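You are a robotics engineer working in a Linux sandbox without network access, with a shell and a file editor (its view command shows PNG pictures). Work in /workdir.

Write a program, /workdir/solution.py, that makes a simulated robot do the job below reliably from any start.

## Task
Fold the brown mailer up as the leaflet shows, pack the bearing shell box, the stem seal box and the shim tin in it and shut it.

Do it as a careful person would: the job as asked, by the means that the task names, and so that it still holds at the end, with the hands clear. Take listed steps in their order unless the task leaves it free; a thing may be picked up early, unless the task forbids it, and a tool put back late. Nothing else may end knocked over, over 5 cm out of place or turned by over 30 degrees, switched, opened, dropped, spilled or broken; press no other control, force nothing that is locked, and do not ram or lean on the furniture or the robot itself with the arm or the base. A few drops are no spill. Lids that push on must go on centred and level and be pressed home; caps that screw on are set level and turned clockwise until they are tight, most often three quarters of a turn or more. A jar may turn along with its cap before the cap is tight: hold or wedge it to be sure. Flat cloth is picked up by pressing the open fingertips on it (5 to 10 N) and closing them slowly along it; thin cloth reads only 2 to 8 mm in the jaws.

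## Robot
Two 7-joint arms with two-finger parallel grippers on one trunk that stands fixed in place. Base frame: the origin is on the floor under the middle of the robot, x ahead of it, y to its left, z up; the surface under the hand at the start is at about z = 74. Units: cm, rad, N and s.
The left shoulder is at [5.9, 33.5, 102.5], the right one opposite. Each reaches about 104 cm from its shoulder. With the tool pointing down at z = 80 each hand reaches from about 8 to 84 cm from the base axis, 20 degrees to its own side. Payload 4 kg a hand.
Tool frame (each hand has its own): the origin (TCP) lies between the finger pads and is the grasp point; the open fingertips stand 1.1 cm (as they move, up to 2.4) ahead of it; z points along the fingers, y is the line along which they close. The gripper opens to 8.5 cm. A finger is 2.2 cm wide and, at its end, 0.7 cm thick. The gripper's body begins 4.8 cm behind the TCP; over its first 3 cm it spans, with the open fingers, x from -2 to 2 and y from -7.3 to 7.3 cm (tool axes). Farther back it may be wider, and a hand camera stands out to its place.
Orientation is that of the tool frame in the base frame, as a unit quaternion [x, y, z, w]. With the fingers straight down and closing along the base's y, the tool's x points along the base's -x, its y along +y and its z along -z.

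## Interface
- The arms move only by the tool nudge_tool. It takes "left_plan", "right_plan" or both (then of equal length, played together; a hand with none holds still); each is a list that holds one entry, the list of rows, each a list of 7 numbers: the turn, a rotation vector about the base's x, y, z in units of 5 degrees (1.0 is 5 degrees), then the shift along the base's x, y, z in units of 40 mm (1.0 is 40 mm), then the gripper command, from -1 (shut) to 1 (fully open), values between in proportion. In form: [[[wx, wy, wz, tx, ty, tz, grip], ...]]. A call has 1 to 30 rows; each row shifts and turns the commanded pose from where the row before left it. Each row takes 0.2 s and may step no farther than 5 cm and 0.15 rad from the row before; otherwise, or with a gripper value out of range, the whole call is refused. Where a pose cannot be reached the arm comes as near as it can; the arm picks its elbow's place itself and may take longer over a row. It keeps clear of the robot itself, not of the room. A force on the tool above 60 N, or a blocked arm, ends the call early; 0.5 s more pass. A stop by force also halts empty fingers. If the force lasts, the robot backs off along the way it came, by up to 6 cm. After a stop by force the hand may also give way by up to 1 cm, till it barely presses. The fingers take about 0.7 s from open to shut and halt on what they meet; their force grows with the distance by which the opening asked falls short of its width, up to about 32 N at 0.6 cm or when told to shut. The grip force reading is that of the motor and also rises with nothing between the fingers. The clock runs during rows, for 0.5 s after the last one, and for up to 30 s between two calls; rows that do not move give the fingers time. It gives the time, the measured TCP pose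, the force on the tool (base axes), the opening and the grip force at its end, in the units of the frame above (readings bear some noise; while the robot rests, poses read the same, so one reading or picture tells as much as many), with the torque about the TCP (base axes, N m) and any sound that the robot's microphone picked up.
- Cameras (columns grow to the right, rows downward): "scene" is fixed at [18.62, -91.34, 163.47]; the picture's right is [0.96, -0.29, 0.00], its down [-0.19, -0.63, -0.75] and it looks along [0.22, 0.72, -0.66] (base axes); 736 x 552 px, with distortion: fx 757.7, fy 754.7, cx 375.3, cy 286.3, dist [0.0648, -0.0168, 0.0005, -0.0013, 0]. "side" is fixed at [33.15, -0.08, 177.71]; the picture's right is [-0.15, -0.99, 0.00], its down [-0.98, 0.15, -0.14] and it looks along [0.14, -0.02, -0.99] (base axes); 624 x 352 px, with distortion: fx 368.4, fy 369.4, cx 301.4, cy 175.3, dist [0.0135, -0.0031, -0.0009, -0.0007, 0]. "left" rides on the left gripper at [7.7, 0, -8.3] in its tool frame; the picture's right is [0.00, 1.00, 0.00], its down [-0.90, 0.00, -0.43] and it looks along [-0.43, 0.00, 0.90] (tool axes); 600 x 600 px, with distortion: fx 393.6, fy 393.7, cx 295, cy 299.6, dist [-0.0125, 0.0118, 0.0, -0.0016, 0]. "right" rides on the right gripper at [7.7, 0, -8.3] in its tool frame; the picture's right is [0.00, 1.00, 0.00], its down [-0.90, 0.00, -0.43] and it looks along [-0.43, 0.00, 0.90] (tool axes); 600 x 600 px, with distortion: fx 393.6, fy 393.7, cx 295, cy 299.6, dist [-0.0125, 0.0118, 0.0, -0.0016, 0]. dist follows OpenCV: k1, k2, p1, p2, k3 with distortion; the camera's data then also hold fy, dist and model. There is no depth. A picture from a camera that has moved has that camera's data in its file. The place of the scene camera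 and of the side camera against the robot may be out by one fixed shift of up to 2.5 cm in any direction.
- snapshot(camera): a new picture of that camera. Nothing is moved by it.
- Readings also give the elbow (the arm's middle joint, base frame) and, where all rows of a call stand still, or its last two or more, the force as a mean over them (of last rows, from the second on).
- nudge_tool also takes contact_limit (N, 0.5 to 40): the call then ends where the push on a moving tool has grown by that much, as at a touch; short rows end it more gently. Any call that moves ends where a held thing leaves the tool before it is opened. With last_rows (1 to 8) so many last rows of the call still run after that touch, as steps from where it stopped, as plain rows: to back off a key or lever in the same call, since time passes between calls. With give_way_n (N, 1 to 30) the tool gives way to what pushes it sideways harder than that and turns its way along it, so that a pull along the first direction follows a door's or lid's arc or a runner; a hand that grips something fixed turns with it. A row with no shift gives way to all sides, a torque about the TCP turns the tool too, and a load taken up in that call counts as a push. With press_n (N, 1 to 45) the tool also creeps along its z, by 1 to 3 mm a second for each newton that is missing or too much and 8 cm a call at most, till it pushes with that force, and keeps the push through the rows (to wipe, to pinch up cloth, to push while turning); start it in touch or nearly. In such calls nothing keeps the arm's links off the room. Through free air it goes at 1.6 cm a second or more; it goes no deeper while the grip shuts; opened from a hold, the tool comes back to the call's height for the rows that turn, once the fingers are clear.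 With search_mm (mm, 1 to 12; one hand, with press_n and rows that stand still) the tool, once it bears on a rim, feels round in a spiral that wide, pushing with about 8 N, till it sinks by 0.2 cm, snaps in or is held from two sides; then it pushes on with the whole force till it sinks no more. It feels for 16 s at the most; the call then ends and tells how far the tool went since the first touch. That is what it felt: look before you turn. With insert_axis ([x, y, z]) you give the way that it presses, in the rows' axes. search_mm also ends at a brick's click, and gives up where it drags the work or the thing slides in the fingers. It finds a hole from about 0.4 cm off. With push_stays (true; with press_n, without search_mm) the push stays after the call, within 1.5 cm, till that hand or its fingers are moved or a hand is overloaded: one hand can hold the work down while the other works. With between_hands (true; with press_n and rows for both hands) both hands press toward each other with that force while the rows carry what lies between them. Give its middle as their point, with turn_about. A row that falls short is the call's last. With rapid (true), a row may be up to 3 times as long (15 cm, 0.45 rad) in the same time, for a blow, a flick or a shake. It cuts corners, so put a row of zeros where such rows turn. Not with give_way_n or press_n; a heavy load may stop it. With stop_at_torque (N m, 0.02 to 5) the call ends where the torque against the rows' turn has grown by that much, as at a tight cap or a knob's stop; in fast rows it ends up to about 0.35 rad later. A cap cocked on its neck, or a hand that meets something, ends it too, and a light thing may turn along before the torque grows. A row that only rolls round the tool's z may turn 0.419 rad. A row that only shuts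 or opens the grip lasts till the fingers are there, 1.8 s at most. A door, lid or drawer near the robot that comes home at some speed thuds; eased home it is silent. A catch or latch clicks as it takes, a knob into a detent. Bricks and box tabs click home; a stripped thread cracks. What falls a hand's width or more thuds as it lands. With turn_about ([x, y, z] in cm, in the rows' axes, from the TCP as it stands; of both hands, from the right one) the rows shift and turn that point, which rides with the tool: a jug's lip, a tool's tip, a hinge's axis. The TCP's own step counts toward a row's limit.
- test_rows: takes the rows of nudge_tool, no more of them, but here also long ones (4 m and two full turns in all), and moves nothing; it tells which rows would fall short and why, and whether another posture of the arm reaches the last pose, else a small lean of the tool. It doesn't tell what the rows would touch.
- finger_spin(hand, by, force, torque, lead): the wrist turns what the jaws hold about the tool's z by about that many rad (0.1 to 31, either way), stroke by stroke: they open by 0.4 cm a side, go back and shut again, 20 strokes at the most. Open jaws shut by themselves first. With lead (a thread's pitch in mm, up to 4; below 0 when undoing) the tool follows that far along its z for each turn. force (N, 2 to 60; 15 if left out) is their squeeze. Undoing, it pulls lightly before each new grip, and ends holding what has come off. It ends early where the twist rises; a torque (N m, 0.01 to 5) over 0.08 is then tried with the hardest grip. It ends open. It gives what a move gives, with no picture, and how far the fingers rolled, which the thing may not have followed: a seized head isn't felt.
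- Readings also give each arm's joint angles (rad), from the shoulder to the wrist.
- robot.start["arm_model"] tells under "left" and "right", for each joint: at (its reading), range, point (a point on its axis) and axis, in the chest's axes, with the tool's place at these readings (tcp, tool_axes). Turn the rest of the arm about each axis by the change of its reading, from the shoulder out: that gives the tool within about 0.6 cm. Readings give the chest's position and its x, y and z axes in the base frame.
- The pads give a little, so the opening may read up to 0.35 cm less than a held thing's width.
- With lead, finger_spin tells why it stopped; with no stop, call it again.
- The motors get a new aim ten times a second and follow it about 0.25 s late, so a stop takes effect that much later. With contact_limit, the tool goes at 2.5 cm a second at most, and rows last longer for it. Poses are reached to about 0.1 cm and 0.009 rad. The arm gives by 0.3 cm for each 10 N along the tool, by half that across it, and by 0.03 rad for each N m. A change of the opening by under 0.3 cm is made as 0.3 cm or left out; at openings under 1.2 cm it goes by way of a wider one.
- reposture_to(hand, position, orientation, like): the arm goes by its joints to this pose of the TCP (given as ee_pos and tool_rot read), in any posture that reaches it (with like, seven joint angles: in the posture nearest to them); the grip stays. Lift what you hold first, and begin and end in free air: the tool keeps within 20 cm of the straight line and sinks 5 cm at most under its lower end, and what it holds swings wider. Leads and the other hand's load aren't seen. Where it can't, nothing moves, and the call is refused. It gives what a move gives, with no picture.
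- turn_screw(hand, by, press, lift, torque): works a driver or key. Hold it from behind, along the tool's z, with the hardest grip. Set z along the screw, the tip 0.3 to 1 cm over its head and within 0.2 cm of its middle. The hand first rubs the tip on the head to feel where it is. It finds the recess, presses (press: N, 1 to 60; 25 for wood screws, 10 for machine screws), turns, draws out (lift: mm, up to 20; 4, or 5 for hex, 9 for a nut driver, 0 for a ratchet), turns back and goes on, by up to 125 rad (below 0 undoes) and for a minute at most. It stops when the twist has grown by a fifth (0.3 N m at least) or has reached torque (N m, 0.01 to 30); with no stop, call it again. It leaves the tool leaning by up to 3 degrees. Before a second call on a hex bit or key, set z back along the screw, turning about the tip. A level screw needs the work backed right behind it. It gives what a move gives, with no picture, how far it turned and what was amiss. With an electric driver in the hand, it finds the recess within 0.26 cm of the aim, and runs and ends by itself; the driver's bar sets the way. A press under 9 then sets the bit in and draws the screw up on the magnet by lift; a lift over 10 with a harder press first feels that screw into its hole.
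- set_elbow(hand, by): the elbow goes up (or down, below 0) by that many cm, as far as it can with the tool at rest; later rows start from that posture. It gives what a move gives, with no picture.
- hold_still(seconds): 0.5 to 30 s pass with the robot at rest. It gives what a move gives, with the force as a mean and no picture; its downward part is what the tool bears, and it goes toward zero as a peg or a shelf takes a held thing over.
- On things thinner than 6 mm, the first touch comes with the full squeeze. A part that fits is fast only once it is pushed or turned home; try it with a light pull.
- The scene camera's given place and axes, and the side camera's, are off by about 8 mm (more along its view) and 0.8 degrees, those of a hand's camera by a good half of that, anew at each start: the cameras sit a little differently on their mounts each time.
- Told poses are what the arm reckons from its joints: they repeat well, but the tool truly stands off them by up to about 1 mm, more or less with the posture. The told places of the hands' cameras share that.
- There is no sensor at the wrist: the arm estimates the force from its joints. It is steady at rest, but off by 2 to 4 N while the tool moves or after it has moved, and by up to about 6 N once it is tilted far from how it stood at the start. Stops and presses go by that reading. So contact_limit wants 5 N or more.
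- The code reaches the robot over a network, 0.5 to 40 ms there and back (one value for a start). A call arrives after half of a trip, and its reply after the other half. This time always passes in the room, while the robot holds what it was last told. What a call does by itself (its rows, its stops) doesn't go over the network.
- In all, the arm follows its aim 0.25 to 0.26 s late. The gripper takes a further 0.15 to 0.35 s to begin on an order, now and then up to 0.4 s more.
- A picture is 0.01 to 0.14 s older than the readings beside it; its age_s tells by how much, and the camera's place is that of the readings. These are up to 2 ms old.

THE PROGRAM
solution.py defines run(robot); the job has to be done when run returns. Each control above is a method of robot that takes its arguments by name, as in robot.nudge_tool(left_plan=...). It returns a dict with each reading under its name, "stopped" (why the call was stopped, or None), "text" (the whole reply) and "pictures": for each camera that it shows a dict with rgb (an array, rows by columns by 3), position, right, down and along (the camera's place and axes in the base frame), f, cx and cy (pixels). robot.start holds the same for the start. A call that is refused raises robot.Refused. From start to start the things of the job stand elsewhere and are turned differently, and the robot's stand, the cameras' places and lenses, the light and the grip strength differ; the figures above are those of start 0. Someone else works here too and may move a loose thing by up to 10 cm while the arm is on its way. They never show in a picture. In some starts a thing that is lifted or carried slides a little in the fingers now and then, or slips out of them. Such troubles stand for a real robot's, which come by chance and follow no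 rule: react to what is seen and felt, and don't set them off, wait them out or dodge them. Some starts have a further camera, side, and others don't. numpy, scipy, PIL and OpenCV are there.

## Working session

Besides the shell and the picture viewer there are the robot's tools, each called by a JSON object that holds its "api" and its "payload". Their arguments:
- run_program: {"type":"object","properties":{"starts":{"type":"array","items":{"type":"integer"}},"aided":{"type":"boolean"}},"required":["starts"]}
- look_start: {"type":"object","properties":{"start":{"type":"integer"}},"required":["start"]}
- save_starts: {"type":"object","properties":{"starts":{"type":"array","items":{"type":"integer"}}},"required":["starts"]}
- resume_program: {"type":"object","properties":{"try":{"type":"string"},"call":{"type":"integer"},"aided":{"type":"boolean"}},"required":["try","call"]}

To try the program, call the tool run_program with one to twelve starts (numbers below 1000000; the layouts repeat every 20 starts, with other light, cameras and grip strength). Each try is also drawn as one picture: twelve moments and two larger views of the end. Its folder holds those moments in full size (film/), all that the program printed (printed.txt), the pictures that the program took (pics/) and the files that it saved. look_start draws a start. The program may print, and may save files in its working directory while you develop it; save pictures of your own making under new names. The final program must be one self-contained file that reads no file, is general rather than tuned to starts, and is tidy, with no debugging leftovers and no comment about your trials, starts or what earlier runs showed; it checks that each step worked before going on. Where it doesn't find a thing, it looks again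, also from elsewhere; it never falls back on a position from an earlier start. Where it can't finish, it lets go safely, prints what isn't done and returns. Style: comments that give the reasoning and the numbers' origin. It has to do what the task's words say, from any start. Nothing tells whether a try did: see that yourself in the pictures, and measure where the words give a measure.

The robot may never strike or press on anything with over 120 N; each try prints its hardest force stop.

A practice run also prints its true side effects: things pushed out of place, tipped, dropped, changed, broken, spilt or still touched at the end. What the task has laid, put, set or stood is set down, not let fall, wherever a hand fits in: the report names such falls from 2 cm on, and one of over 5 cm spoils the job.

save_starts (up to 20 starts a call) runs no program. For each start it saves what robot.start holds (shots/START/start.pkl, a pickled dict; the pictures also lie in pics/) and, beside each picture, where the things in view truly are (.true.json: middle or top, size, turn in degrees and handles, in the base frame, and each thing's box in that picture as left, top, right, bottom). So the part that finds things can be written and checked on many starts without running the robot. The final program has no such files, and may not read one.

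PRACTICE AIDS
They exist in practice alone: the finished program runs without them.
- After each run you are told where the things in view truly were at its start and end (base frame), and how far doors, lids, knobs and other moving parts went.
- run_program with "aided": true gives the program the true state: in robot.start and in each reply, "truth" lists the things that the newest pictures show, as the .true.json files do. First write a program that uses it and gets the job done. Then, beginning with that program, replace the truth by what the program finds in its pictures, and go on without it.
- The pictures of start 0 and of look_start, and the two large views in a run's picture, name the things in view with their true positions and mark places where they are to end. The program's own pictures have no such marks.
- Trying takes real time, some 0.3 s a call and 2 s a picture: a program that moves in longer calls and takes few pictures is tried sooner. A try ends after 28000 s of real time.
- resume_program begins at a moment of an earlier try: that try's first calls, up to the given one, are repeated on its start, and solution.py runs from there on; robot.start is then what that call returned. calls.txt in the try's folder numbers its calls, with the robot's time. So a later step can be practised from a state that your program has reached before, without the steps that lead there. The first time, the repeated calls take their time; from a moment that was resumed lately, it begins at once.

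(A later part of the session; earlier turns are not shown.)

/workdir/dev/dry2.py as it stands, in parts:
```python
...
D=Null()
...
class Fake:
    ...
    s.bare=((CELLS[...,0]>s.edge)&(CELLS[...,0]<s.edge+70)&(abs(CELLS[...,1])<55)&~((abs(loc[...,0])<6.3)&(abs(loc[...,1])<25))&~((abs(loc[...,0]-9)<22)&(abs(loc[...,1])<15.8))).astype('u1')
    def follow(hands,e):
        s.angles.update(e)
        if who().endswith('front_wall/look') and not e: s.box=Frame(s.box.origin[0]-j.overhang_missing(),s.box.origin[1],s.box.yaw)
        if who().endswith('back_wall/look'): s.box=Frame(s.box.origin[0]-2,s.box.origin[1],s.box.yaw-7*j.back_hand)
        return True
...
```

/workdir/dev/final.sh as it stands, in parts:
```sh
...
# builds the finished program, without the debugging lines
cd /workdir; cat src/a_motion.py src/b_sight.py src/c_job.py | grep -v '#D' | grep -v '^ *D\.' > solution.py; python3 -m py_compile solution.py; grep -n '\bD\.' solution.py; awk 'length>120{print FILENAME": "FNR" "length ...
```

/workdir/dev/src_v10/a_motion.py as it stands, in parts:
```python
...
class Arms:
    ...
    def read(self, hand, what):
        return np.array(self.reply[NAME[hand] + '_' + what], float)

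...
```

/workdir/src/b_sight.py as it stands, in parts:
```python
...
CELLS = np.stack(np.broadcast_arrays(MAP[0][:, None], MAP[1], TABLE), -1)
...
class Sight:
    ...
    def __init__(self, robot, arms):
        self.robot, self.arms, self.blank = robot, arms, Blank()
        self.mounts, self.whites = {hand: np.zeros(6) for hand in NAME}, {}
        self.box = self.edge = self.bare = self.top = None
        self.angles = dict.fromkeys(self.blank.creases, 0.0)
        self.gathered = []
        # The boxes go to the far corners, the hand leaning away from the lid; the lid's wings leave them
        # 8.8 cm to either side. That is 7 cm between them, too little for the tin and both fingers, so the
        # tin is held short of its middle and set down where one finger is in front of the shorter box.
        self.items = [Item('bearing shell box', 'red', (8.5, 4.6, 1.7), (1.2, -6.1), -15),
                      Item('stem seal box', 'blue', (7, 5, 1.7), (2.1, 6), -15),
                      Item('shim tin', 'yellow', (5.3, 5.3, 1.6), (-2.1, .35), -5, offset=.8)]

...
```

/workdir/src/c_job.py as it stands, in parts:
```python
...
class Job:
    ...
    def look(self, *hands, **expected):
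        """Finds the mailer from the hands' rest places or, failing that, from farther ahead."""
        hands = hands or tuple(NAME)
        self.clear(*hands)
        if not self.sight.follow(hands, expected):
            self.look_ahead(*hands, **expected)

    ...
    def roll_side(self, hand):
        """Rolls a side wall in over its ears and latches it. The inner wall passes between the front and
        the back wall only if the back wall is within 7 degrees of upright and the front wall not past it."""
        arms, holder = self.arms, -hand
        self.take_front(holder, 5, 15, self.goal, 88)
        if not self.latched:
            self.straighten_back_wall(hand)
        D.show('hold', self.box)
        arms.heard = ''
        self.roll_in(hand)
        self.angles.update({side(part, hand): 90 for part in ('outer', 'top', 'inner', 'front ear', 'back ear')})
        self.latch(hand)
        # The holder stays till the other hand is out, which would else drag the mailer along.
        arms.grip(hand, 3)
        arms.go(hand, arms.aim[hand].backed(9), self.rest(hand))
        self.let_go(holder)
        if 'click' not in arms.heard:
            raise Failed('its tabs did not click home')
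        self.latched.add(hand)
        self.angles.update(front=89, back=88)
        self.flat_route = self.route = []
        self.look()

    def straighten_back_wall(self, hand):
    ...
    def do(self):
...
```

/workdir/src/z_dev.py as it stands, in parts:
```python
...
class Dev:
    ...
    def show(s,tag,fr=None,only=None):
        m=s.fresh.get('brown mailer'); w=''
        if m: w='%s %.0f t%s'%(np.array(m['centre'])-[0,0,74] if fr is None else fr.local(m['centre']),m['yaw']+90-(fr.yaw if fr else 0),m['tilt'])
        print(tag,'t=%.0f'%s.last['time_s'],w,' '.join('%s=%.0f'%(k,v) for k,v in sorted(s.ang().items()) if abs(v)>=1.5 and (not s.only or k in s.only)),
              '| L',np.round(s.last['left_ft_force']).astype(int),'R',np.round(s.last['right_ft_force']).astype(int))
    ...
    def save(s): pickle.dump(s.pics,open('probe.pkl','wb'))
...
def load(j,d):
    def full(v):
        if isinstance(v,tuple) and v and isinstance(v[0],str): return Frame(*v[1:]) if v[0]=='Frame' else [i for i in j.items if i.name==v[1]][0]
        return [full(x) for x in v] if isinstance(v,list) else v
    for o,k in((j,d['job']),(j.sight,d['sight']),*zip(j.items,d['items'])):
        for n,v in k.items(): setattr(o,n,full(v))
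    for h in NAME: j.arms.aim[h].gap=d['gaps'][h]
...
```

```bash
cd /workdir && python3 - <<'E'
p='src/c_job.py'; s=open(p).read()
s=s.replace("""        self.flat_route = self.route = []
        self.look()
""","""        # The table that the blank covered or swept is free from now on.
        self.flat_route, self.route, self.sight.bare = [], [], self.sight.top
        self.look()
""")
open(p,'w').write(s)
for p in ('dev/dry.py','dev/dry2.py'):
    s=open(p).read()
    s=s.replace("    def follow(hands,e):","    s.top=((CELLS[...,0]>s.edge)&(CELLS[...,0]<s.edge+70)&(abs(CELLS[...,1])<55)).astype('u1')\n    def follow(hands,e):")
    open(p,'w').write(s)
E
(python3 dev/dry2.py 0 75 2>&1 | grep -v '{} *$' | cut -c1-200 | tail -12) & (python3 dev/dry2.py 75 150 2>&1 | grep -v '{} *$' | cut -c1-200 | tail -12) & (python3 dev/dry.py | grep -v '{} *$'); wait; dev/mk.sh <<'E'
def test(j): j.do(); D.show('END')
E
```

```text
2 e45 (58,4,-26) 65,-34 89,26 81,-30 st(-1,-0) ['e 6', 't>3', 'h>16'] {('front_wall', 'left'): np.float64(73.5)}
7 e45 (63,2,-16) 70,-23 72,40 94,-31 st(-7,0) ['e>2', 't>8', 'h>11'] {('front_wall', 'left'): np.float64(73.3)}
13 e45 (63,4,-14) 70,-26 84,35 90,-23 st(-6,-0) ['e>2', 't>2', 'h>11'] {('front_wall', 'left'): np.float64(72.6)}
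FAIL 79 getting the bearing shell box out of the way the bearing shell box could not be taken
FAIL 79 packing the bearing shell box the bearing shell box could not be taken
89 e45 (62,1,-31) 70,-30 85,31 58,-32 st(-6,3) ['e>2', 't>2', 'h 4'] {('front_wall', 'left'): np.float64(72.7), ('shut_lid', 'left'): np.float64(72.8)}
FAIL 96 getting the stem seal box out of the way the stem seal box could not be taken
FAIL 96 packing the stem seal box the stem seal box could not be taken
132 e45 (62,1,29) 76,-28 82,37 83,-19 st(-6,-1) ['e 1', 't>4', 'h>3'] {('shut_lid', 'left'): np.float64(72.6)}
```

```bash
cd /workdir && for n in 79 96; do python3 dev/dry2.py $n $((n+1)) | tail -1 | cut -c1-200; done
```

```text
79 e25 (36,7,-30) 37,-23 57,40 42,-42 st(0,26) ['t 8', 'h 15'] {}
96 e45 (62,-5,2) 79,-39 95,18 80,-27 st(-6,10) ['e 8', 'h>3'] {}
```

{"api": "run_program", "payload": {"starts": [200,201,204,210,212,218], "aided": true}}

```text
start 200: the program ran to its end; ended at 696 s after 338 calls; force stops 0; side effects: none; picture: runs/091_start200/film.png
truly, at the start (base frame, cm): brown mailer middle [40.8, 1.9, 74.1], turned -105.0 degrees; bearing shell box middle [54.2, -35.5, 74.8], turned 176.0 degrees; brown mailer inside top [41.2, 1.8, 74.3], turned -105.0 degrees; stem seal box middle [51.6, 41.5, 74.8], turned 164.0 degrees; shim tin middle [65.1, -21.5, 74.8], turned -136.0 degrees; brown mailer left inner wall middle [46.1, 22.5, 74.1], turned to 0.0 degrees (shut 90.0, open 0.0); brown mailer left wall top middle [45.2, 18.9, 74.1], turned to 0.0 degrees (shut 90.0, open 0.0); brown mailer right back ear middle [46.7, -12.8, 74.1], turned to 0.0 degrees (shut 90.0, open 0.0); brown mailer right lid wing middle [56.3, -14.3, 74.1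], turned to 0.0 degrees (shut 90.0, open 0.0); brown mailer left outer wall middle [44.3, 15.3, 74.1], turned to 0.0 degrees (shut 90.0, open 0.0); brown mailer left back ear middle [53.2, 11.9, 74.1], turned to 0.0 degrees (shut 90.0, open 0.0); brown mailer right inner wall middle [35.4, -18.7, 74.1], turned to 0.0 degrees (shut 90.0, open 0.0); brown mailer right wall top middle [36.4, -15.1, 74.1], turned to 0.0 degrees (shut 90.0, open 0.0); brown mailer right outer wall middle [37.3, -11.4, 74.1], turned to 0.0 degrees (shut 90.0, open 0.0); brown mailer left front ear middle [34.8, 16.6, 74.1], turned to -0.0 degrees (shut 90.0, open 0.0); brown mailer left lid wing middle [62.2, 8.5, 74.1], turned to 0.0 degrees (shut 90.0, open 0.0)
truly, at the end (base frame, cm): brown mailer middle [45.0, 1.9, 74.1], turned -90.0 degrees; bearing shell box middle [46.4, -4.2, 75.1], turned -177.0 degrees; brown mailer inside top [45.4, 1.9, 74.3], turned -90.0 degrees; stem seal box middle [46.9, 7.9, 75.1], turned 0.0 degrees; shim tin middle [43.1, 2.2, 75.1], turned -128.0 degrees; brown mailer left wall top middle [45.0, 11.9, 81.0], turned to 91.8 degrees (shut 90.0, open 0.0); brown mailer right wall top middle [45.0, -8.1, 81.1], turned to 88.6 degrees (shut 90.0, open 0.0); brown mailer left front ear middle [41.6, 11.9, 77.5], turned to 89.5 degrees (shut 90.0, open 0.0); brown mailer right front ear middle [41.6, -8.1, 77.5], turned to 89.5 degrees (shut 90.0, open 0.0); brown mailer left lid wing middle [45.0, 11.0, 78.4], turned to 92.2 degrees (shut 90.0, open 0.0); brown mailer right lid wing middle [45.0, -7.3, 78.4], turned to 89.6 degrees (shut 90.0, open 0.0); brown mailer left outer wall middle [45.0, 12.3, 77.6], turned to 89.6 degrees (shut 90.0, open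 0.0); brown mailer right outer wall middle [45.0, -8.4, 77.6], turned to 89.6 degrees (shut 90.0, open 0.0); brown mailer left inner wall middle [45.0, 11.6, 77.6], turned to 87.6 degrees (shut 90.0, open 0.0); brown mailer right inner wall middle [45.0, -7.7, 77.7], turned to 90.8 degrees (shut 90.0, open 0.0); brown mailer left back ear middle [48.4, 11.9, 77.4], turned to 89.6 degrees (shut 90.0, open 0.0)
truly, parts that move: brown mailer left inner wall turns from 90 (shut) to 0 (open) degrees: 0 at the start, 0 to 109.6 on the way, 87.6 at the end; brown mailer left wall top turns from 90 (shut) to 0 (open) degrees: 0 at the start, 0 to 97.2 on the way, 91.8 at the end; brown mailer right back ear turns from 90 (shut) to 0 (open) degrees: 0 at the start, -17.5 to 148.9 on the way, 89.6 at the end; brown mailer right lid wing turns from 90 (shut) to 0 (open) degrees: 0 at the start, 0 to 155.5 on the way, 89.6 at the end; brown mailer left outer wall turns from 90 (shut) to 0 (open) degrees: 0 at the start, 0 to 90.4 on the way, 89.6 at the end; brown mailer left back ear turns from 90 (shut) to 0 (open) degrees: 0 at the start, -35.3 to 146.3 on the way, 89.6 at the end; brown mailer right inner wall turns from 90 (shut) to 0 (open) degrees: 0 at the start, 0 to 109.2 on the way, 90.8 at the end; brown mailer right wall top turns from 90 (shut) to 0 (open) degrees: 0 at the start, 0 to 99.3 on the way, 88.6 at the end
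END t=696 [45.   1.9  0.1] 0 t0 B=91 F=89 lbe=90 lfe=90 li=88 lo=90 lt=92 lw=92 rfe=90 ri=91 ro=90 rt=89 rw=90 | L [2 2 3] R [1 0 0]

start 201: the program ran to its end; ended at 745 s after 362 calls; force stops 0; side effects: none; picture: runs/091_start201/film.png
truly, at the start (base frame, cm): brown mailer middle [55.2, -7.3, 74.1], turned -87.0 degrees; bearing shell box middle [67.4, -33.8, 74.8], turned -107.0 degrees; brown mailer inside top [55.6, -7.3, 74.3], turned -87.0 degrees; stem seal box middle [85.7, 18.1, 74.8], turned -107.0 degrees; shim tin middle [55.0, -38.8, 74.8], turned -100.0 degrees; brown mailer right inner wall middle [56.3, -28.6, 74.1], turned to 0.0 degrees (shut 90.0, open 0.0); brown mailer right wall top middle [56.1, -24.9, 74.1], turned to 0.0 degrees (shut 90.0, open 0.0); brown mailer right outer wall middle [55.9, -21.1, 74.1], turned to 0.0 degrees (shut 90.0, open 0.0); brown mailer right front ear middle [46.4, -20.5, 74.1], turned to -0.0 degrees (shut 90.0, open 0.0); brown mailer right back ear middle [65.3, -19.6, 74.1], turned to 0.0 degrees (shut 90.0, open 0.0); brown mailer left front ear middle [45.1, 4.9, 74.1], turned to -0.0 degrees (shut 90.0, open 0.0); brown mailer left inner wall middle [54.1, 14.0, 74.1], turned to 0.0 degrees (shut 90.0, open 0.0); brown mailer left wall top middle [54.3, 10.3, 74.1], turned to 0.0 degrees (shut 90.0, open 0.0); brown mailer left outer wall middle [54.5, 6.5, 74.1], turned to 0.0 degrees (shut 90.0, open 0.0); brown mailer front wall middle [45.6, -7.8, 74.1], turned to 0.0 degrees (shut 90.0, open 0.0); brown mailer right lid wing middle [74.9, -18.1, 74.1], turned to 0.0 degrees (shut 90.0, open 0.0)
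truly, at the end (base frame, cm): brown mailer middle [54.3, -7.4, 74.1], turned -90.0 degrees; bearing shell box middle [55.5, -13.4, 75.1], turned 3.0 degrees; brown mailer inside top [54.7, -7.4, 74.3], turned -90.0 degrees; stem seal box middle [56.4, -1.4, 75.1], turned 180.0 degrees; shim tin middle [52.4, -7.0, 75.1], turned -82.0 degrees; brown mailer right wall top middle [54.3, -17.4, 81.0], turned to 92.6 degrees (shut 90.0, open 0.0); brown mailer left wall top middle [54.3, 2.6, 81.1], turned to 86.6 degrees (shut 90.0, open 0.0); brown mailer right front ear middle [50.9, -17.4, 77.5], turned to 89.5 degrees (shut 90.0, open 0.0); brown mailer left front ear middle [50.8, 2.6, 77.5], turned to 89.5 degrees (shut 90.0, open 0.0); brown mailer right lid wing middle [54.3, -16.4, 78.3], turned to 93.1 degrees (shut 90.0, open 0.0); brown mailer right outer wall middle [54.3, -17.7, 77.6], turned to 89.6 degrees (shut 90.0, open 0.0); brown mailer left lid wing middle [54.3, 1.8, 78.3], turned to 90.6 degrees (shut 90.0, open 0.0); brown mailer left outer wall middle [54.3, 3.0, 77.6], turned to 89.6 degrees (shut 90.0, open 0.0); brown mailer right inner wall middle [54.3, -17.0, 77.6], turned to 86.8 degrees (shut 90.0, open 0.0); brown mailer left inner wall middle [54.3, 2.3, 77.7], turned to 92.8 degrees (shut 90.0, open 0.0); brown mailer right back ear middle [57.6, -17.4, 77.4], turned to 89.6 degrees (shut 90.0, open 0.0)
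truly, parts that move: brown mailer right inner wall turns from 90 (shut) to 0 (open) degrees: 0 at the start, 0 to 108.3 on the way, 86.8 at the end; brown mailer right wall top turns from 90 (shut) to 0 (open) degrees: 0 at the start, 0 to 99.9 on the way, 92.6 at the end; brown mailer right outer wall turns from 90 (shut) to 0 (open) degrees: 0 at the start, 0 to 90.4 on the way, 89.6 at the end; brown mailer right front ear turns from 90 (shut) to 0 (open) degrees: -0 at the start, -8.6 to 156.4 on the way, 89.5 at the end; brown mailer right back ear turns from 90 (shut) to 0 (open) degrees: 0 at the start, -15.1 to 146.7 on the way, 89.6 at the end; brown mailer left front ear turns from 90 (shut) to 0 (open) degrees: -0 at the start, -8.6 to 145.5 on the way, 89.5 at the end; brown mailer left inner wall turns from 90 (shut) to 0 (open) degrees: 0 at the start, 0 to 109.3 on the way, 92.8 at the end; brown mailer left wall top turns from 90 (shut) to 0 (open) degrees: 0 at the start, 0 to 95.6 on the way, 86.6 at the end
END t=745 [54.3 -7.4  0.1] 0 t0 B=91 F=89 lfe=90 li=93 lo=90 lt=87 lw=91 rbe=90 rfe=90 ri=87 ro=90 rt=93 rw=93 | L [ 1  1 -2] R [-1  0  1]

start 204: the program ran to its end; ended at 760 s after 373 calls; force stops 0; side effects: none; picture: runs/091_start204/film.png
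truly, at the start (base frame, cm): brown mailer middle [52.8, -15.3, 74.1], turned -69.0 degrees; bearing shell box middle [54.2, -48.3, 74.8], turned 100.0 degrees; brown mailer inside top [53.2, -15.1, 74.3], turned -69.0 degrees; stem seal box middle [67.7, 14.1, 74.8], turned 71.0 degrees; shim tin middle [47.3, -36.9, 74.8], turned 134.0 degrees; brown mailer left back ear middle [57.0, 0.1, 74.1], turned to 0.0 degrees (shut 90.0, open 0.0); brown mailer left inner wall middle [45.1, 4.6, 74.1], turned to 0.0 degrees (shut 90.0, open 0.0); brown mailer left wall top middle [46.4, 1.1, 74.1], turned to 0.0 degrees (shut 90.0, open 0.0); brown mailer left outer wall middle [47.8, -2.4, 74.1], turned to 0.0 degrees (shut 90.0, open 0.0); brown mailer left lid wing middle [66.3, 2.6, 74.1], turned to 0.0 degrees (shut 90.0, open 0.0); brown mailer right front ear middle [48.6, -30.6, 74.1], turned to -0.0 degrees (shut 90.0, open 0.0); brown mailer left front ear middle [39.3, -6.8, 74.1], turned to -0.0 degrees (shut 90.0, open 0.0); brown mailer right wall top middle [59.1, -31.7, 74.1], turned to 0.0 degrees (shut 90.0, open 0.0); brown mailer right inner wall middle [60.5, -35.1, 74.1], turned to 0.0 degrees (shut 90.0, open 0.0); brown mailer back wall middle [61.8, -11.8, 74.1], turned to -0.0 degrees (shut 90.0, open 0.0); brown mailer right outer wall middle [57.8, -28.1, 74.1], turned to 0.0 degrees (shut 90.0, open 0.0)
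truly, at the end (base frame, cm): brown mailer middle [48.4, -8.0, 74.1], turned -89.0 degrees; bearing shell box middle [49.9, -14.1, 75.1], turned -177.0 degrees; brown mailer inside top [48.8, -8.0, 74.3], turned -89.0 degrees; stem seal box middle [50.7, -2.2, 75.1], turned 0.0 degrees; shim tin middle [46.4, -7.7, 75.1], turned 160.0 degrees; brown mailer left wall top middle [48.3, 2.0, 81.1], turned to 88.8 degrees (shut 90.0, open 0.0); brown mailer right wall top middle [48.5, -18.1, 81.0], turned to 91.9 degrees (shut 90.0, open 0.0); brown mailer left front ear middle [44.9, 1.9, 77.5], turned to 89.5 degrees (shut 90.0, open 0.0); brown mailer right front ear middle [45.1, -18.1, 77.5], turned to 89.5 degrees (shut 90.0, open 0.0); brown mailer left lid wing middle [48.3, 1.1, 78.4], turned to 90.8 degrees (shut 90.0, open 0.0); brown mailer right lid wing middle [48.5, -17.2, 78.4], turned to 91.2 degrees (shut 90.0, open 0.0); brown mailer right outer wall middle [48.5, -18.4, 77.6], turned to 89.6 degrees (shut 90.0, open 0.0); brown mailer left outer wall middle [48.3, 2.3, 77.6], turned to 89.6 degrees (shut 90.0, open 0.0); brown mailer left inner wall middle [48.3, 1.6, 77.7], turned to 90.7 degrees (shut 90.0, open 0.0); brown mailer right inner wall middle [48.5, -17.7, 77.6], turned to 87.5 degrees (shut 90.0, open 0.0); brown mailer right back ear middle [51.8, -18.0, 77.4], turned to 89.6 degrees (shut 90.0, open 0.0)
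truly, parts that move: brown mailer left back ear turns from 90 (shut) to 0 (open) degrees: 0 at the start, -33.1 to 144 on the way, 89.6 at the end; brown mailer left inner wall turns from 90 (shut) to 0 (open) degrees: 0 at the start, 0 to 109.7 on the way, 90.7 at the end; brown mailer left wall top turns from 90 (shut) to 0 (open) degrees: 0 at the start, 0 to 89.6 on the way, 88.8 at the end; brown mailer left outer wall turns from 90 (shut) to 0 (open) degrees: 0 at the start, 0 to 90.4 on the way, 89.6 at the end; brown mailer left lid wing turns from 90 (shut) to 0 (open) degrees: 0 at the start, -9.8 to 156.5 on the way, 90.8 at the end; brown mailer right front ear turns from 90 (shut) to 0 (open) degrees: -0 at the start, -9 to 154.3 on the way, 89.5 at the end; brown mailer left front ear turns from 90 (shut) to 0 (open) degrees: -0 at the start, -9 to 148.9 on the way, 89.5 at the end; brown mailer right wall top turns from 90 (shut) to 0 (open) degrees: 0 at the start, 0 to 98.7 on the way, 91.9 at the end
END t=760 [48.4 -8.   0.1] 1 t0 B=91 F=89 lfe=90 li=91 lo=90 lt=89 lw=91 rbe=90 rfe=90 ri=88 ro=90 rt=92 rw=91 | L [ 0 -4 -1] R [-2  0  2]

start 210: the program ran to its end; ended at 761 s after 371 calls; force stops 0; side effects: none; picture: runs/091_start210/film.png
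truly, at the start (base frame, cm): brown mailer middle [37.9, -15.1, 74.1], turned -75.0 degrees; bearing shell box middle [43.6, -42.1, 74.8], turned 7.0 degrees; brown mailer inside top [38.2, -15.0, 74.3], turned -75.0 degrees; stem seal box middle [53.8, 16.7, 74.8], turned -77.0 degrees; shim tin middle [32.9, -41.0, 74.8], turned 71.0 degrees; brown mailer left outer wall middle [34.3, -1.8, 74.1], turned to 0.0 degrees (shut 90.0, open 0.0); brown mailer left wall top middle [33.3, 1.9, 74.1], turned to 0.0 degrees (shut 90.0, open 0.0); brown mailer left back ear middle [43.7, -0.3, 74.1], turned to 0.0 degrees (shut 90.0, open 0.0); brown mailer left inner wall middle [32.3, 5.5, 74.1], turned to 0.0 degrees (shut 90.0, open 0.0); brown mailer left front ear middle [25.4, -5.2, 74.1], turned to -0.0 degrees (shut 90.0, open 0.0); brown mailer back wall middle [47.1, -12.6, 74.1], turned to 0.0 degrees (shut 90.0, open 0.0); brown mailer left lid wing middle [53.2, 1.3, 74.1], turned to 0.0 degrees (shut 90.0, open 0.0); brown mailer front wall middle [28.6, -17.6, 74.1], turned to 0.0 degrees (shut 90.0, open 0.0); brown mailer lid middle [56.2, -10.1, 74.1], turned to -0.0 degrees (shut 90.0, open 0.0); brown mailer right inner wall middle [43.4, -35.7, 74.1], turned to 0.0 degrees (shut 90.0, open 0.0); brown mailer right wall top middle [42.4, -32.1, 74.1], turned to 0.0 degrees (shut 90.0, open 0.0)
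truly, at the end (base frame, cm): brown mailer middle [45.3, -8.0, 74.1], turned -89.0 degrees; bearing shell box middle [46.5, -14.1, 75.1], turned -177.0 degrees; brown mailer inside top [45.7, -8.0, 74.3], turned -89.0 degrees; stem seal box middle [47.6, -1.6, 75.1], turned -180.0 degrees; shim tin middle [43.1, -7.7, 75.1], turned 177.0 degrees; brown mailer right wall top middle [45.4, -18.0, 81.0], turned to 91.6 degrees (shut 90.0, open 0.0); brown mailer left wall top middle [45.2, 2.1, 81.1], turned to 84.4 degrees (shut 90.0, open 0.0); brown mailer right front ear middle [42.0, -18.0, 77.5], turned to 89.5 degrees (shut 90.0, open 0.0); brown mailer right lid wing middle [45.4, -17.1, 78.4], turned to 90.2 degrees (shut 90.0, open 0.0); brown mailer left front ear middle [41.7, 2.0, 77.5], turned to 89.5 degrees (shut 90.0, open 0.0); brown mailer left lid wing middle [45.2, 1.3, 78.4], turned to 89.1 degrees (shut 90.0, open 0.0); brown mailer right outer wall middle [45.4, -18.3, 77.6], turned to 89.6 degrees (shut 90.0, open 0.0); brown mailer left outer wall middle [45.2, 2.4, 77.6], turned to 89.6 degrees (shut 90.0, open 0.0); brown mailer right inner wall middle [45.4, -17.6, 77.6], turned to 87.8 degrees (shut 90.0, open 0.0); brown mailer left inner wall middle [45.2, 1.7, 77.7], turned to 94.9 degrees (shut 90.0, open 0.0); brown mailer right back ear middle [48.7, -17.9, 77.4], turned to 89.6 degrees (shut 90.0, open 0.0)
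truly, parts that move: brown mailer left outer wall turns from 90 (shut) to 0 (open) degrees: 0 at the start, -0.1 to 90.4 on the way, 89.6 at the end; brown mailer left wall top turns from 90 (shut) to 0 (open) degrees: 0 at the start, 0 to 88 on the way, 84.4 at the end; brown mailer left back ear turns from 90 (shut) to 0 (open) degrees: 0 at the start, -15.8 to 143.3 on the way, 89.6 at the end; brown mailer left inner wall turns from 90 (shut) to 0 (open) degrees: 0 at the start, 0 to 110.3 on the way, 94.9 at the end; brown mailer left front ear turns from 90 (shut) to 0 (open) degrees: -0 at the start, -10.1 to 149.9 on the way, 89.5 at the end; brown mailer back wall turns from 90 (shut) to 0 (open) degrees: 0 at the start, 0 to 149.8 on the way, 91.1 at the end; brown mailer left lid wing turns from 90 (shut) to 0 (open) degrees: 0 at the start, -9.4 to 156.6 on the way, 89.1 at the end; brown mailer front wall turns from 90 (shut) to 0 (open) degrees: 0 at the start, 0 to 139.9 on the way, 89.3 at the end
END t=761 [45.3 -8.   0.1] 1 t0 B=91 F=89 lfe=90 li=95 lo=90 lt=84 lw=89 rbe=90 rfe=90 ri=88 ro=90 rt=92 rw=90 | L [-2 -2 -1] R [1 1 2]

start 212: the program ran to its end; ended at 723 s after 347 calls; force stops 0; side effects: none; picture: runs/091_start212/film.png
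truly, at the start (base frame, cm): brown mailer middle [44.9, -22.4, 74.1], turned -97.0 degrees; bearing shell box middle [54.2, -45.9, 74.8], turned -30.0 degrees; brown mailer inside top [45.3, -22.4, 74.3], turned -97.0 degrees; stem seal box middle [58.2, 20.9, 74.8], turned 17.0 degrees; shim tin middle [63.5, -44.1, 74.8], turned 5.0 degrees; brown mailer right inner wall middle [42.3, -43.5, 74.1], turned to 0.0 degrees (shut 90.0, open 0.0); brown mailer right wall top middle [42.7, -39.8, 74.1], turned to 0.0 degrees (shut 90.0, open 0.0); brown mailer right back ear middle [52.7, -36.2, 74.1], turned to 0.0 degrees (shut 90.0, open 0.0); brown mailer left inner wall middle [47.6, -1.2, 74.1], turned to 0.0 degrees (shut 90.0, open 0.0); brown mailer right outer wall middle [43.2, -36.0, 74.1], turned to 0.0 degrees (shut 90.0, open 0.0); brown mailer left wall top middle [47.2, -4.9, 74.1], turned to 0.0 degrees (shut 90.0, open 0.0); brown mailer right lid wing middle [62.4, -36.5, 74.1], turned to 0.0 degrees (shut 90.0, open 0.0); brown mailer left back ear middle [56.0, -10.9, 74.1], turned to 0.0 degrees (shut 90.0, open 0.0); brown mailer left outer wall middle [46.7, -8.7, 74.1], turned to 0.0 degrees (shut 90.0, open 0.0); brown mailer left lid wing middle [65.4, -13.1, 74.1], turned to 0.0 degrees (shut 90.0, open 0.0); brown mailer right front ear middle [33.9, -33.8, 74.1], turned to -0.0 degrees (shut 90.0, open 0.0)
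truly, at the end (base frame, cm): brown mailer middle [45.1, -8.0, 74.1], turned -90.0 degrees; bearing shell box middle [46.5, -13.9, 75.1], turned 1.0 degrees; brown mailer inside top [45.5, -8.0, 74.3], turned -90.0 degrees; stem seal box middle [47.4, -1.5, 75.1], turned 0.0 degrees; shim tin middle [43.1, -7.8, 75.1], turned 34.0 degrees; brown mailer right wall top middle [45.1, -18.0, 81.1], turned to 89.5 degrees (shut 90.0, open 0.0); brown mailer left wall top middle [45.1, 2.0, 81.1], turned to 87.3 degrees (shut 90.0, open 0.0); brown mailer right front ear middle [41.7, -18.0, 77.5], turned to 89.5 degrees (shut 90.0, open 0.0); brown mailer right lid wing middle [45.1, -17.1, 78.4], turned to 91.7 degrees (shut 90.0, open 0.0); brown mailer left front ear middle [41.7, 2.0, 77.5], turned to 89.5 degrees (shut 90.0, open 0.0); brown mailer right outer wall middle [45.1, -18.3, 77.6], turned to 89.6 degrees (shut 90.0, open 0.0); brown mailer left lid wing middle [45.1, 1.2, 78.4], turned to 89.2 degrees (shut 90.0, open 0.0); brown mailer right inner wall middle [45.1, -17.6, 77.7], turned to 89.9 degrees (shut 90.0, open 0.0); brown mailer left outer wall middle [45.1, 2.4, 77.6], turned to 89.6 degrees (shut 90.0, open 0.0); brown mailer left inner wall middle [45.1, 1.7, 77.7], turned to 92.1 degrees (shut 90.0, open 0.0); brown mailer right back ear middle [48.4, -18.0, 77.4], turned to 89.6 degrees (shut 90.0, open 0.0)
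truly, parts that move: brown mailer right inner wall turns from 90 (shut) to 0 (open) degrees: 0 at the start, 0 to 110.2 on the way, 89.9 at the end; brown mailer right wall top turns from 90 (shut) to 0 (open) degrees: 0 at the start, 0 to 99.3 on the way, 89.5 at the end; brown mailer right back ear turns from 90 (shut) to 0 (open) degrees: 0 at the start, -36.6 to 147.6 on the way, 89.6 at the end; brown mailer left inner wall turns from 90 (shut) to 0 (open) degrees: 0 at the start, 0 to 109.7 on the way, 92.1 at the end; brown mailer right outer wall turns from 90 (shut) to 0 (open) degrees: 0 at the start, 0 to 90.4 on the way, 89.6 at the end; brown mailer left wall top turns from 90 (shut) to 0 (open) degrees: 0 at the start, 0 to 94.7 on the way, 87.3 at the end; brown mailer right lid wing turns from 90 (shut) to 0 (open) degrees: 0 at the start, 0 to 158.7 on the way, 91.7 at the end; brown mailer left back ear turns from 90 (shut) to 0 (open) degrees: 0 at the start, -18.9 to 144.6 on the way, 89.6 at the end
END t=722 [45.1 -8.   0.1] 0 t0 B=91 F=89 lfe=90 li=92 lo=90 lt=87 lw=89 rbe=90 rfe=90 ri=90 ro=90 rt=90 rw=92 | L [ 1  0 -1] R [-1  0 -3]

start 218: the program ran to its end; ended at 786 s after 404 calls; force stops 0; side effects: none; picture: runs/091_start218/film.png
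truly, at the start (base frame, cm): brown mailer middle [41.6, -7.9, 74.1], turned -65.0 degrees; bearing shell box middle [46.1, -35.5, 74.8], turned 16.0 degrees; brown mailer inside top [41.9, -7.7, 74.3], turned -65.0 degrees; stem seal box middle [35.7, 26.4, 74.8], turned -37.0 degrees; shim tin middle [60.5, -27.4, 74.8], turned 150.0 degrees; brown mailer left back ear middle [44.6, 7.7, 74.1], turned to 0.0 degrees (shut 90.0, open 0.0); brown mailer back wall middle [50.3, -3.8, 74.1], turned to -0.0 degrees (shut 90.0, open 0.0); brown mailer left outer wall middle [35.6, 4.5, 74.1], turned to 0.0 degrees (shut 90.0, open 0.0); brown mailer left lid wing middle [53.7, 10.9, 74.1], turned to 0.0 degrees (shut 90.0, open 0.0); brown mailer left wall top middle [34.0, 8.0, 74.1], turned to 0.0 degrees (shut 90.0, open 0.0); brown mailer lid middle [58.8, 0.3, 74.1], turned to -0.0 degrees (shut 90.0, open 0.0); brown mailer left inner wall middle [32.4, 11.3, 74.1], turned to 0.0 degrees (shut 90.0, open 0.0); brown mailer left front ear middle [27.5, -0.5, 74.1], turned to -0.0 degrees (shut 90.0, open 0.0); brown mailer front wall middle [32.9, -12.0, 74.1], turned to 0.0 degrees (shut 90.0, open 0.0); brown mailer tuck flap middle [67.0, 4.2, 74.1], turned to -0.0 degrees (shut 90.0, open 0.0); brown mailer right back ear middle [55.6, -15.4, 74.1], turned to 0.0 degrees (shut 90.0, open 0.0)
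truly, at the end (base frame, cm): brown mailer middle [45.5, -7.9, 74.1], turned -90.0 degrees; bearing shell box middle [46.8, -13.9, 75.1], turned -176.0 degrees; brown mailer inside top [45.9, -7.9, 74.3], turned -90.0 degrees; stem seal box middle [47.9, -2.1, 75.1], turned -180.0 degrees; shim tin middle [43.4, -7.6, 75.1], turned 164.0 degrees; brown mailer left wall top middle [45.5, 2.1, 81.1], turned to 90.0 degrees (shut 90.0, open 0.0); brown mailer right wall top middle [45.5, -17.9, 81.0], turned to 91.4 degrees (shut 90.0, open 0.0); brown mailer left front ear middle [42.0, 2.1, 77.5], turned to 89.5 degrees (shut 90.0, open 0.0); brown mailer right front ear middle [42.1, -17.9, 77.5], turned to 89.5 degrees (shut 90.0, open 0.0); brown mailer left lid wing middle [45.5, 1.3, 78.4], turned to 90.6 degrees (shut 90.0, open 0.0); brown mailer right lid wing middle [45.5, -17.0, 78.4], turned to 91.4 degrees (shut 90.0, open 0.0); brown mailer left outer wall middle [45.5, 2.5, 77.6], turned to 89.6 degrees (shut 90.0, open 0.0); brown mailer right outer wall middle [45.5, -18.3, 77.6], turned to 89.6 degrees (shut 90.0, open 0.0); brown mailer left inner wall middle [45.5, 1.7, 77.7], turned to 89.4 degrees (shut 90.0, open 0.0); brown mailer right inner wall middle [45.5, -17.5, 77.6], turned to 88.0 degrees (shut 90.0, open 0.0); brown mailer left back ear middle [48.8, 2.1, 77.4], turned to 89.6 degrees (shut 90.0, open 0.0)
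truly, parts that move: brown mailer left back ear turns from 90 (shut) to 0 (open) degrees: 0 at the start, -37 to 149.7 on the way, 89.6 at the end; brown mailer back wall turns from 90 (shut) to 0 (open) degrees: -0 at the start, -0.1 to 150.2 on the way, 91.1 at the end; brown mailer left outer wall turns from 90 (shut) to 0 (open) degrees: 0 at the start, 0 to 90.4 on the way, 89.6 at the end; brown mailer left lid wing turns from 90 (shut) to 0 (open) degrees: 0 at the start, -11.8 to 160.4 on the way, 90.6 at the end; brown mailer left wall top turns from 90 (shut) to 0 (open) degrees: 0 at the start, 0 to 99.4 on the way, 90 at the end; brown mailer lid turns from 90 (shut) to 0 (open) degrees: -0 at the start, -1.8 to 89.9 on the way, 89.9 at the end; brown mailer left inner wall turns from 90 (shut) to 0 (open) degrees: 0 at the start, 0 to 109.7 on the way, 89.4 at the end; brown mailer left front ear turns from 90 (shut) to 0 (open) degrees: -0 at the start, -6.9 to 148.1 on the way, 89.5 at the end
END t=786 [45.5 -7.9  0.1] 0 t0 B=91 F=89 lbe=90 lfe=90 li=89 lo=90 lt=90 lw=91 rfe=90 ri=88 ro=90 rt=91 rw=91 | L [-1 -1  1] R [-1  1  0]
```

```bash
cd /workdir && for r in runs/091_*; do echo "## $r"; awk '/^-- packing the bear/{p=1} /^-- folding the tuck/{p=0} p' $r/log.txt | grep -E "set \[|in box|While|picked|alike" | tr '\n' ';' | sed 's/  */ /g; s/bearing shell box/R/g; s/stem seal box/B/g; s/shim tin/T/g' | cut -c1-600; echo; grep -c While $r/log.txt; done; python3 - <<'E'
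import pickle
from PIL import Image
ims=[]
for n in (200,210,212,218):
    d=pickle.load(open('runs/091_start%d/probe.pkl'%n,'rb'))
    ks=[k for k in d if d[k].get('item')=='shim tin' or d[k].get('item')=='stem seal box']
    k=[k for k in d if d[k].get('item')=='shim tin'][-1]
    ims.append(Image.fromarray(d[k]['rgb']).rotate(180).resize((480,480)))
W=Image.new('RGB',(480*4,480))
for i,m in enumerate(ims): W.paste(m,(480*i,0))
W.save('dev/a.png')
E
```

```text
## runs/091_start200
 picked R 4.61; alike 0.97; set [ 0. 0. -0.1] 4.61; in box R [ 1.37 -5.78] 0.5611021597629848; picked B 4.99; alike 0.97; set [-0.26 0.07 -0.37] 4.99; in box B [1.94 5.92] 0.6017669233127294; picked T 5.23; alike 0.96; set [ 0. 0. -0.1] 5.23; in box T [-1.89 0.25] 0.5782858852078921;

0
## runs/091_start201
 picked R 4.6; alike 0.98; set [-0.07 -0.1 0.4 ] 4.6; in box R [ 1.23 -5.74] -0.518539143936103; picked B 4.99; alike 0.93; set [ 0. 0. -0.1] 4.99; in box B [2.22 6.04] -0.57064096088146; picked T 5.28; alike 0.96; set [ 0. 0. -0.1] 5.28; in box T [-1.88 0.36] 0.07985071574664931;

0
## runs/091_start204
 picked R 4.61; alike 0.97; set [ 0. 0. -0.1] 4.61; in box R [ 1.49 -6.07] -0.00578585270011206; picked B 5.0; alike 0.97; set [-0.03 0.19 0.01] 5.0; in box B [2.26 5.87] -0.04019574729446791; picked T 5.33; alike 0.90; set [ 0. 0. -0.1] 5.33; in box T [-1.93 0.25] -0.058981870067809715;

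0
## runs/091_start210
 picked R 4.6; alike 0.98; set [-0.08 -0.13 -0.33] 4.6; in box R [ 1.27 -5.9 ] 0.23359692128759157; picked B 5.01; alike 0.97; set [ 0. 0. -0.1] 5.01; in box B [2.41 6.33] 0.45340004104087495; picked T 5.32; alike 0.96; set [ 0. 0. -0.1] 5.32; in box T [-1.94 0.21] -0.3115494904302584;

0
## runs/091_start212
 picked R 4.59; alike 0.98; set [-0.38 0.34 -0.28] 4.59; in box R [ 1.43 -5.75] -0.15642072078749458; picked B 5.0; alike 0.96; set [ 0. 0. -0.1] 5.0; in box B [2.32 6.2 ] 0.47859331062916866; picked T 5.24; alike 0.93; set [ 0.09 -0.09 0.38] 5.24; in box T [-2.06 0.2 ] -2.000208362419225;

0
## runs/091_start218
 picked R 4.59;While packing the R: the right hand lost what it held.; picked R 4.59;While packing the R: the right hand lost what it held.; picked R 4.59; alike 0.97; set [ 0. 0. -0.1] 4.59; in box R [ 1.32 -5.81] 0.7878208313160537; picked B 5.02; alike 0.97; set [ 0. 0. -0.1] 5.02; in box B [2.48 5.77] 0.7511648515648485; picked T 5.28; alike 0.94; set [ 0. 0. -0.1] 5.28; in box T [-1.89 0.19] 0.72845529811941;

2
```

View /workdir/dev/a.png

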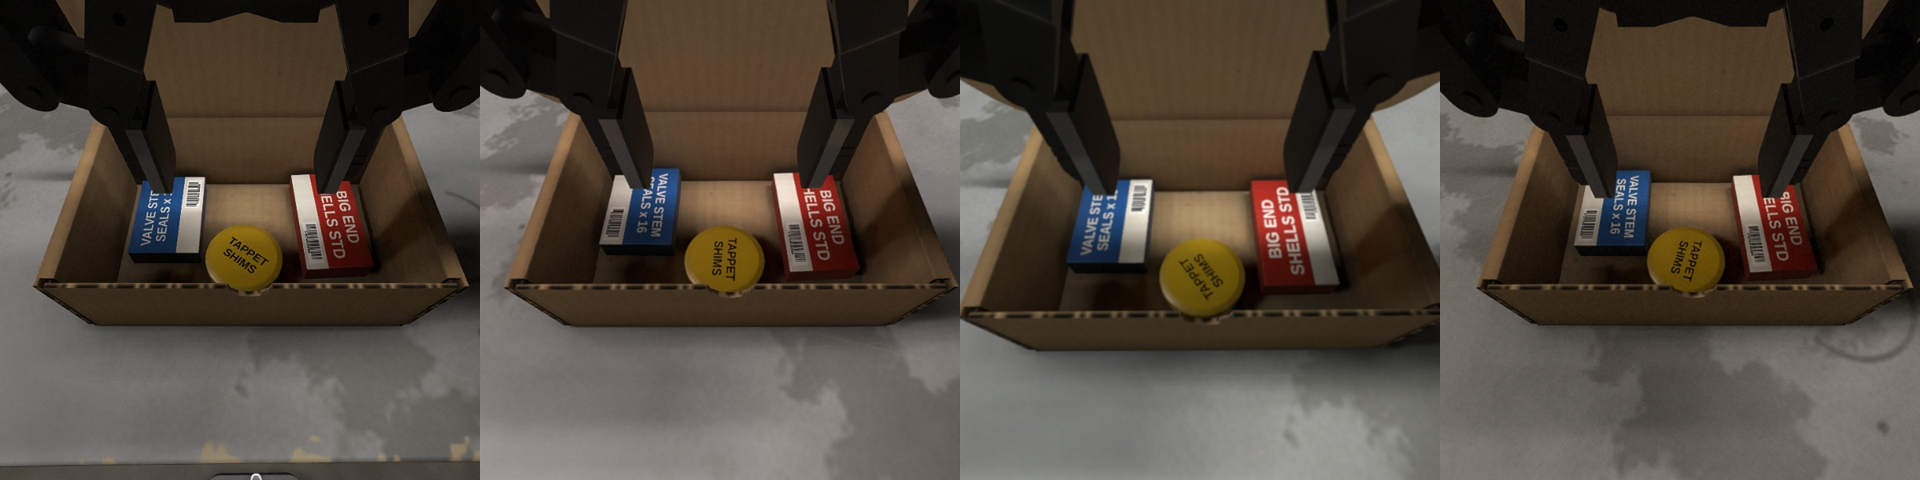

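```bash
cd /workdir && for n in 210 212 218 204; do echo "## $n"; awk '/^-- packing the stem/{p=1} /^-- packing the shim/{p=0} p' runs/091_start$n/log.txt | cut -c1-140 | tail -7; done
```

```text
## 210
  picked stem seal box 5.01
== 058_pack_r c281 t568 [45.1 -8.1  0.1] err[-0.  -0.1 -0.1] q0.99 
  alike 0.97
  set [ 0.   0.  -0.1] 5.01
   060_spot_l blue [47.4 -1.8  0.6] err[ 0.  -0.1  0.6] z0.2 t0
== 061_pack_l c292 t584 [45.  -8.1  0.1] err[-0.1 -0.1 -0.1] q0.95 
  in box stem seal box [2.41 6.33] 0.45340004104087495
## 212
  picked stem seal box 5.0
== 052_pack_r c256 t522 [44.5 -7.8  1.7] err[ 0.1  0.2 -0.1] q1.00 
  alike 0.96
  set [ 0.   0.  -0.1] 5.0
   054_spot_l blue [46.6 -1.6  2.5] err[ 0.1 -0.1  0.5] z0.2 t0
== 055_pack_l c267 t539 [44.5 -7.9  2. ] err[0.1 0.1 0.2] q0.94 
  in box stem seal box [2.32 6.2 ] 0.47859331062916866
## 218
  picked stem seal box 5.02
== 073_pack_r c313 t586 [44.1 -8.2 -0.9] err[-0.2 -0.2 -0.1] q0.95 
  alike 0.97
  set [ 0.   0.  -0.1] 5.02
   075_spot_l blue [46.6 -2.3  0. ] err[-0.1 -0.   1. ] z0.2 t0
== 076_pack_l c324 t603 [44.1 -8.1 -0.8] err[-0.2 -0.1  0. ] q0.92 
  in box stem seal box [2.48 5.77] 0.7511648515648485
## 204
  picked stem seal box 5.0
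== 057_pack_r c283 t564 [48.8 -8.  -0.2] err[ 0.1  0.1 -0.2] q1.00 
  alike 0.97
  set [-0.03  0.19  0.01] 5.0
   059_spot_l blue [51.1 -2.2  0. ] err[0.1 0.  0. ] z0.2 t0
== 060_pack_l c294 t581 [48.8 -8.1  0. ] err[0.1 0.  0. ] q0.99 
  in box stem seal box [2.26 5.87] -0.04019574729446791
```

```bash
cd /workdir && sed -i 's/(1.2, -6.1), -15)/(1.2, -6), -15)/; s/(2.1, 6), -15)/(2.1, 5.8), -15)/' src/b_sight.py && cat dev/final.sh && dev/final.sh && wc solution.py && grep -n "\bD\.\|#D\|print(" solution.py; python3 -m pyflakes solution.py 2>&1 | head; python3 - <<'E'
import ast,collections
src=open('/workdir/solution.py').read(); t=ast.parse(src)
st=collections.Counter(); ld=collections.Counter()
for n in ast.walk(t):
    if isinstance(n,ast.Attribute): (st if isinstance(n.ctx,ast.Store) else ld)[n.attr]+=1
    elif isinstance(n,ast.Name): (st if isinstance(n.ctx,ast.Store) else ld)[n.id]+=1
    elif isinstance(n,(ast.FunctionDef,ast.ClassDef)): st[n.name]+=1
print('never read:',[k for k in st if not ld[k]])
for f in ast.walk(t):
    if isinstance(f,ast.FunctionDef):
        used={n.id for n in ast.walk(f) if isinstance(n,ast.Name) and isinstance(n.ctx,ast.Load)}
        names={a.arg for a in f.args.args}|{n.id for n in ast.walk(f) if isinstance(n,ast.Name) and isinstance(n.ctx,ast.Store)}
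        u=names-used-{'_'}
        if u: print(f.name,u)
E
```

```text
#!/bin/bash
# builds the finished program, without the debugging lines
cd /workdir; cat src/a_motion.py src/b_sight.py src/c_job.py | grep -v '#D' | grep -v '^ *D\.' > solution.py; python3 -m py_compile solution.py; grep -n '\bD\.' solution.py; awk 'length>120{print FILENAME": "FNR" "length}' solution.py; wc -l solution.py
1577 solution.py
 1577 10368 81494 solution.py
271:            print('The %s arm keeps the posture that it has.' % NAME[hand])
1558:                print('While %s: it did not hold.' % what)
1560:                print('While %s: %s.' % (what, why))
1569:            print('Not done: %s.' % '; '.join(what for what, _, _ in steps))
1573:            print('The mailer is folded, packed and shut.')
python3.13: No module named pyflakes
never read: ['run', '__init__', '__call__', '_']
anywhere {'self'}
holds {'self'}
within_reach {'self'}
```

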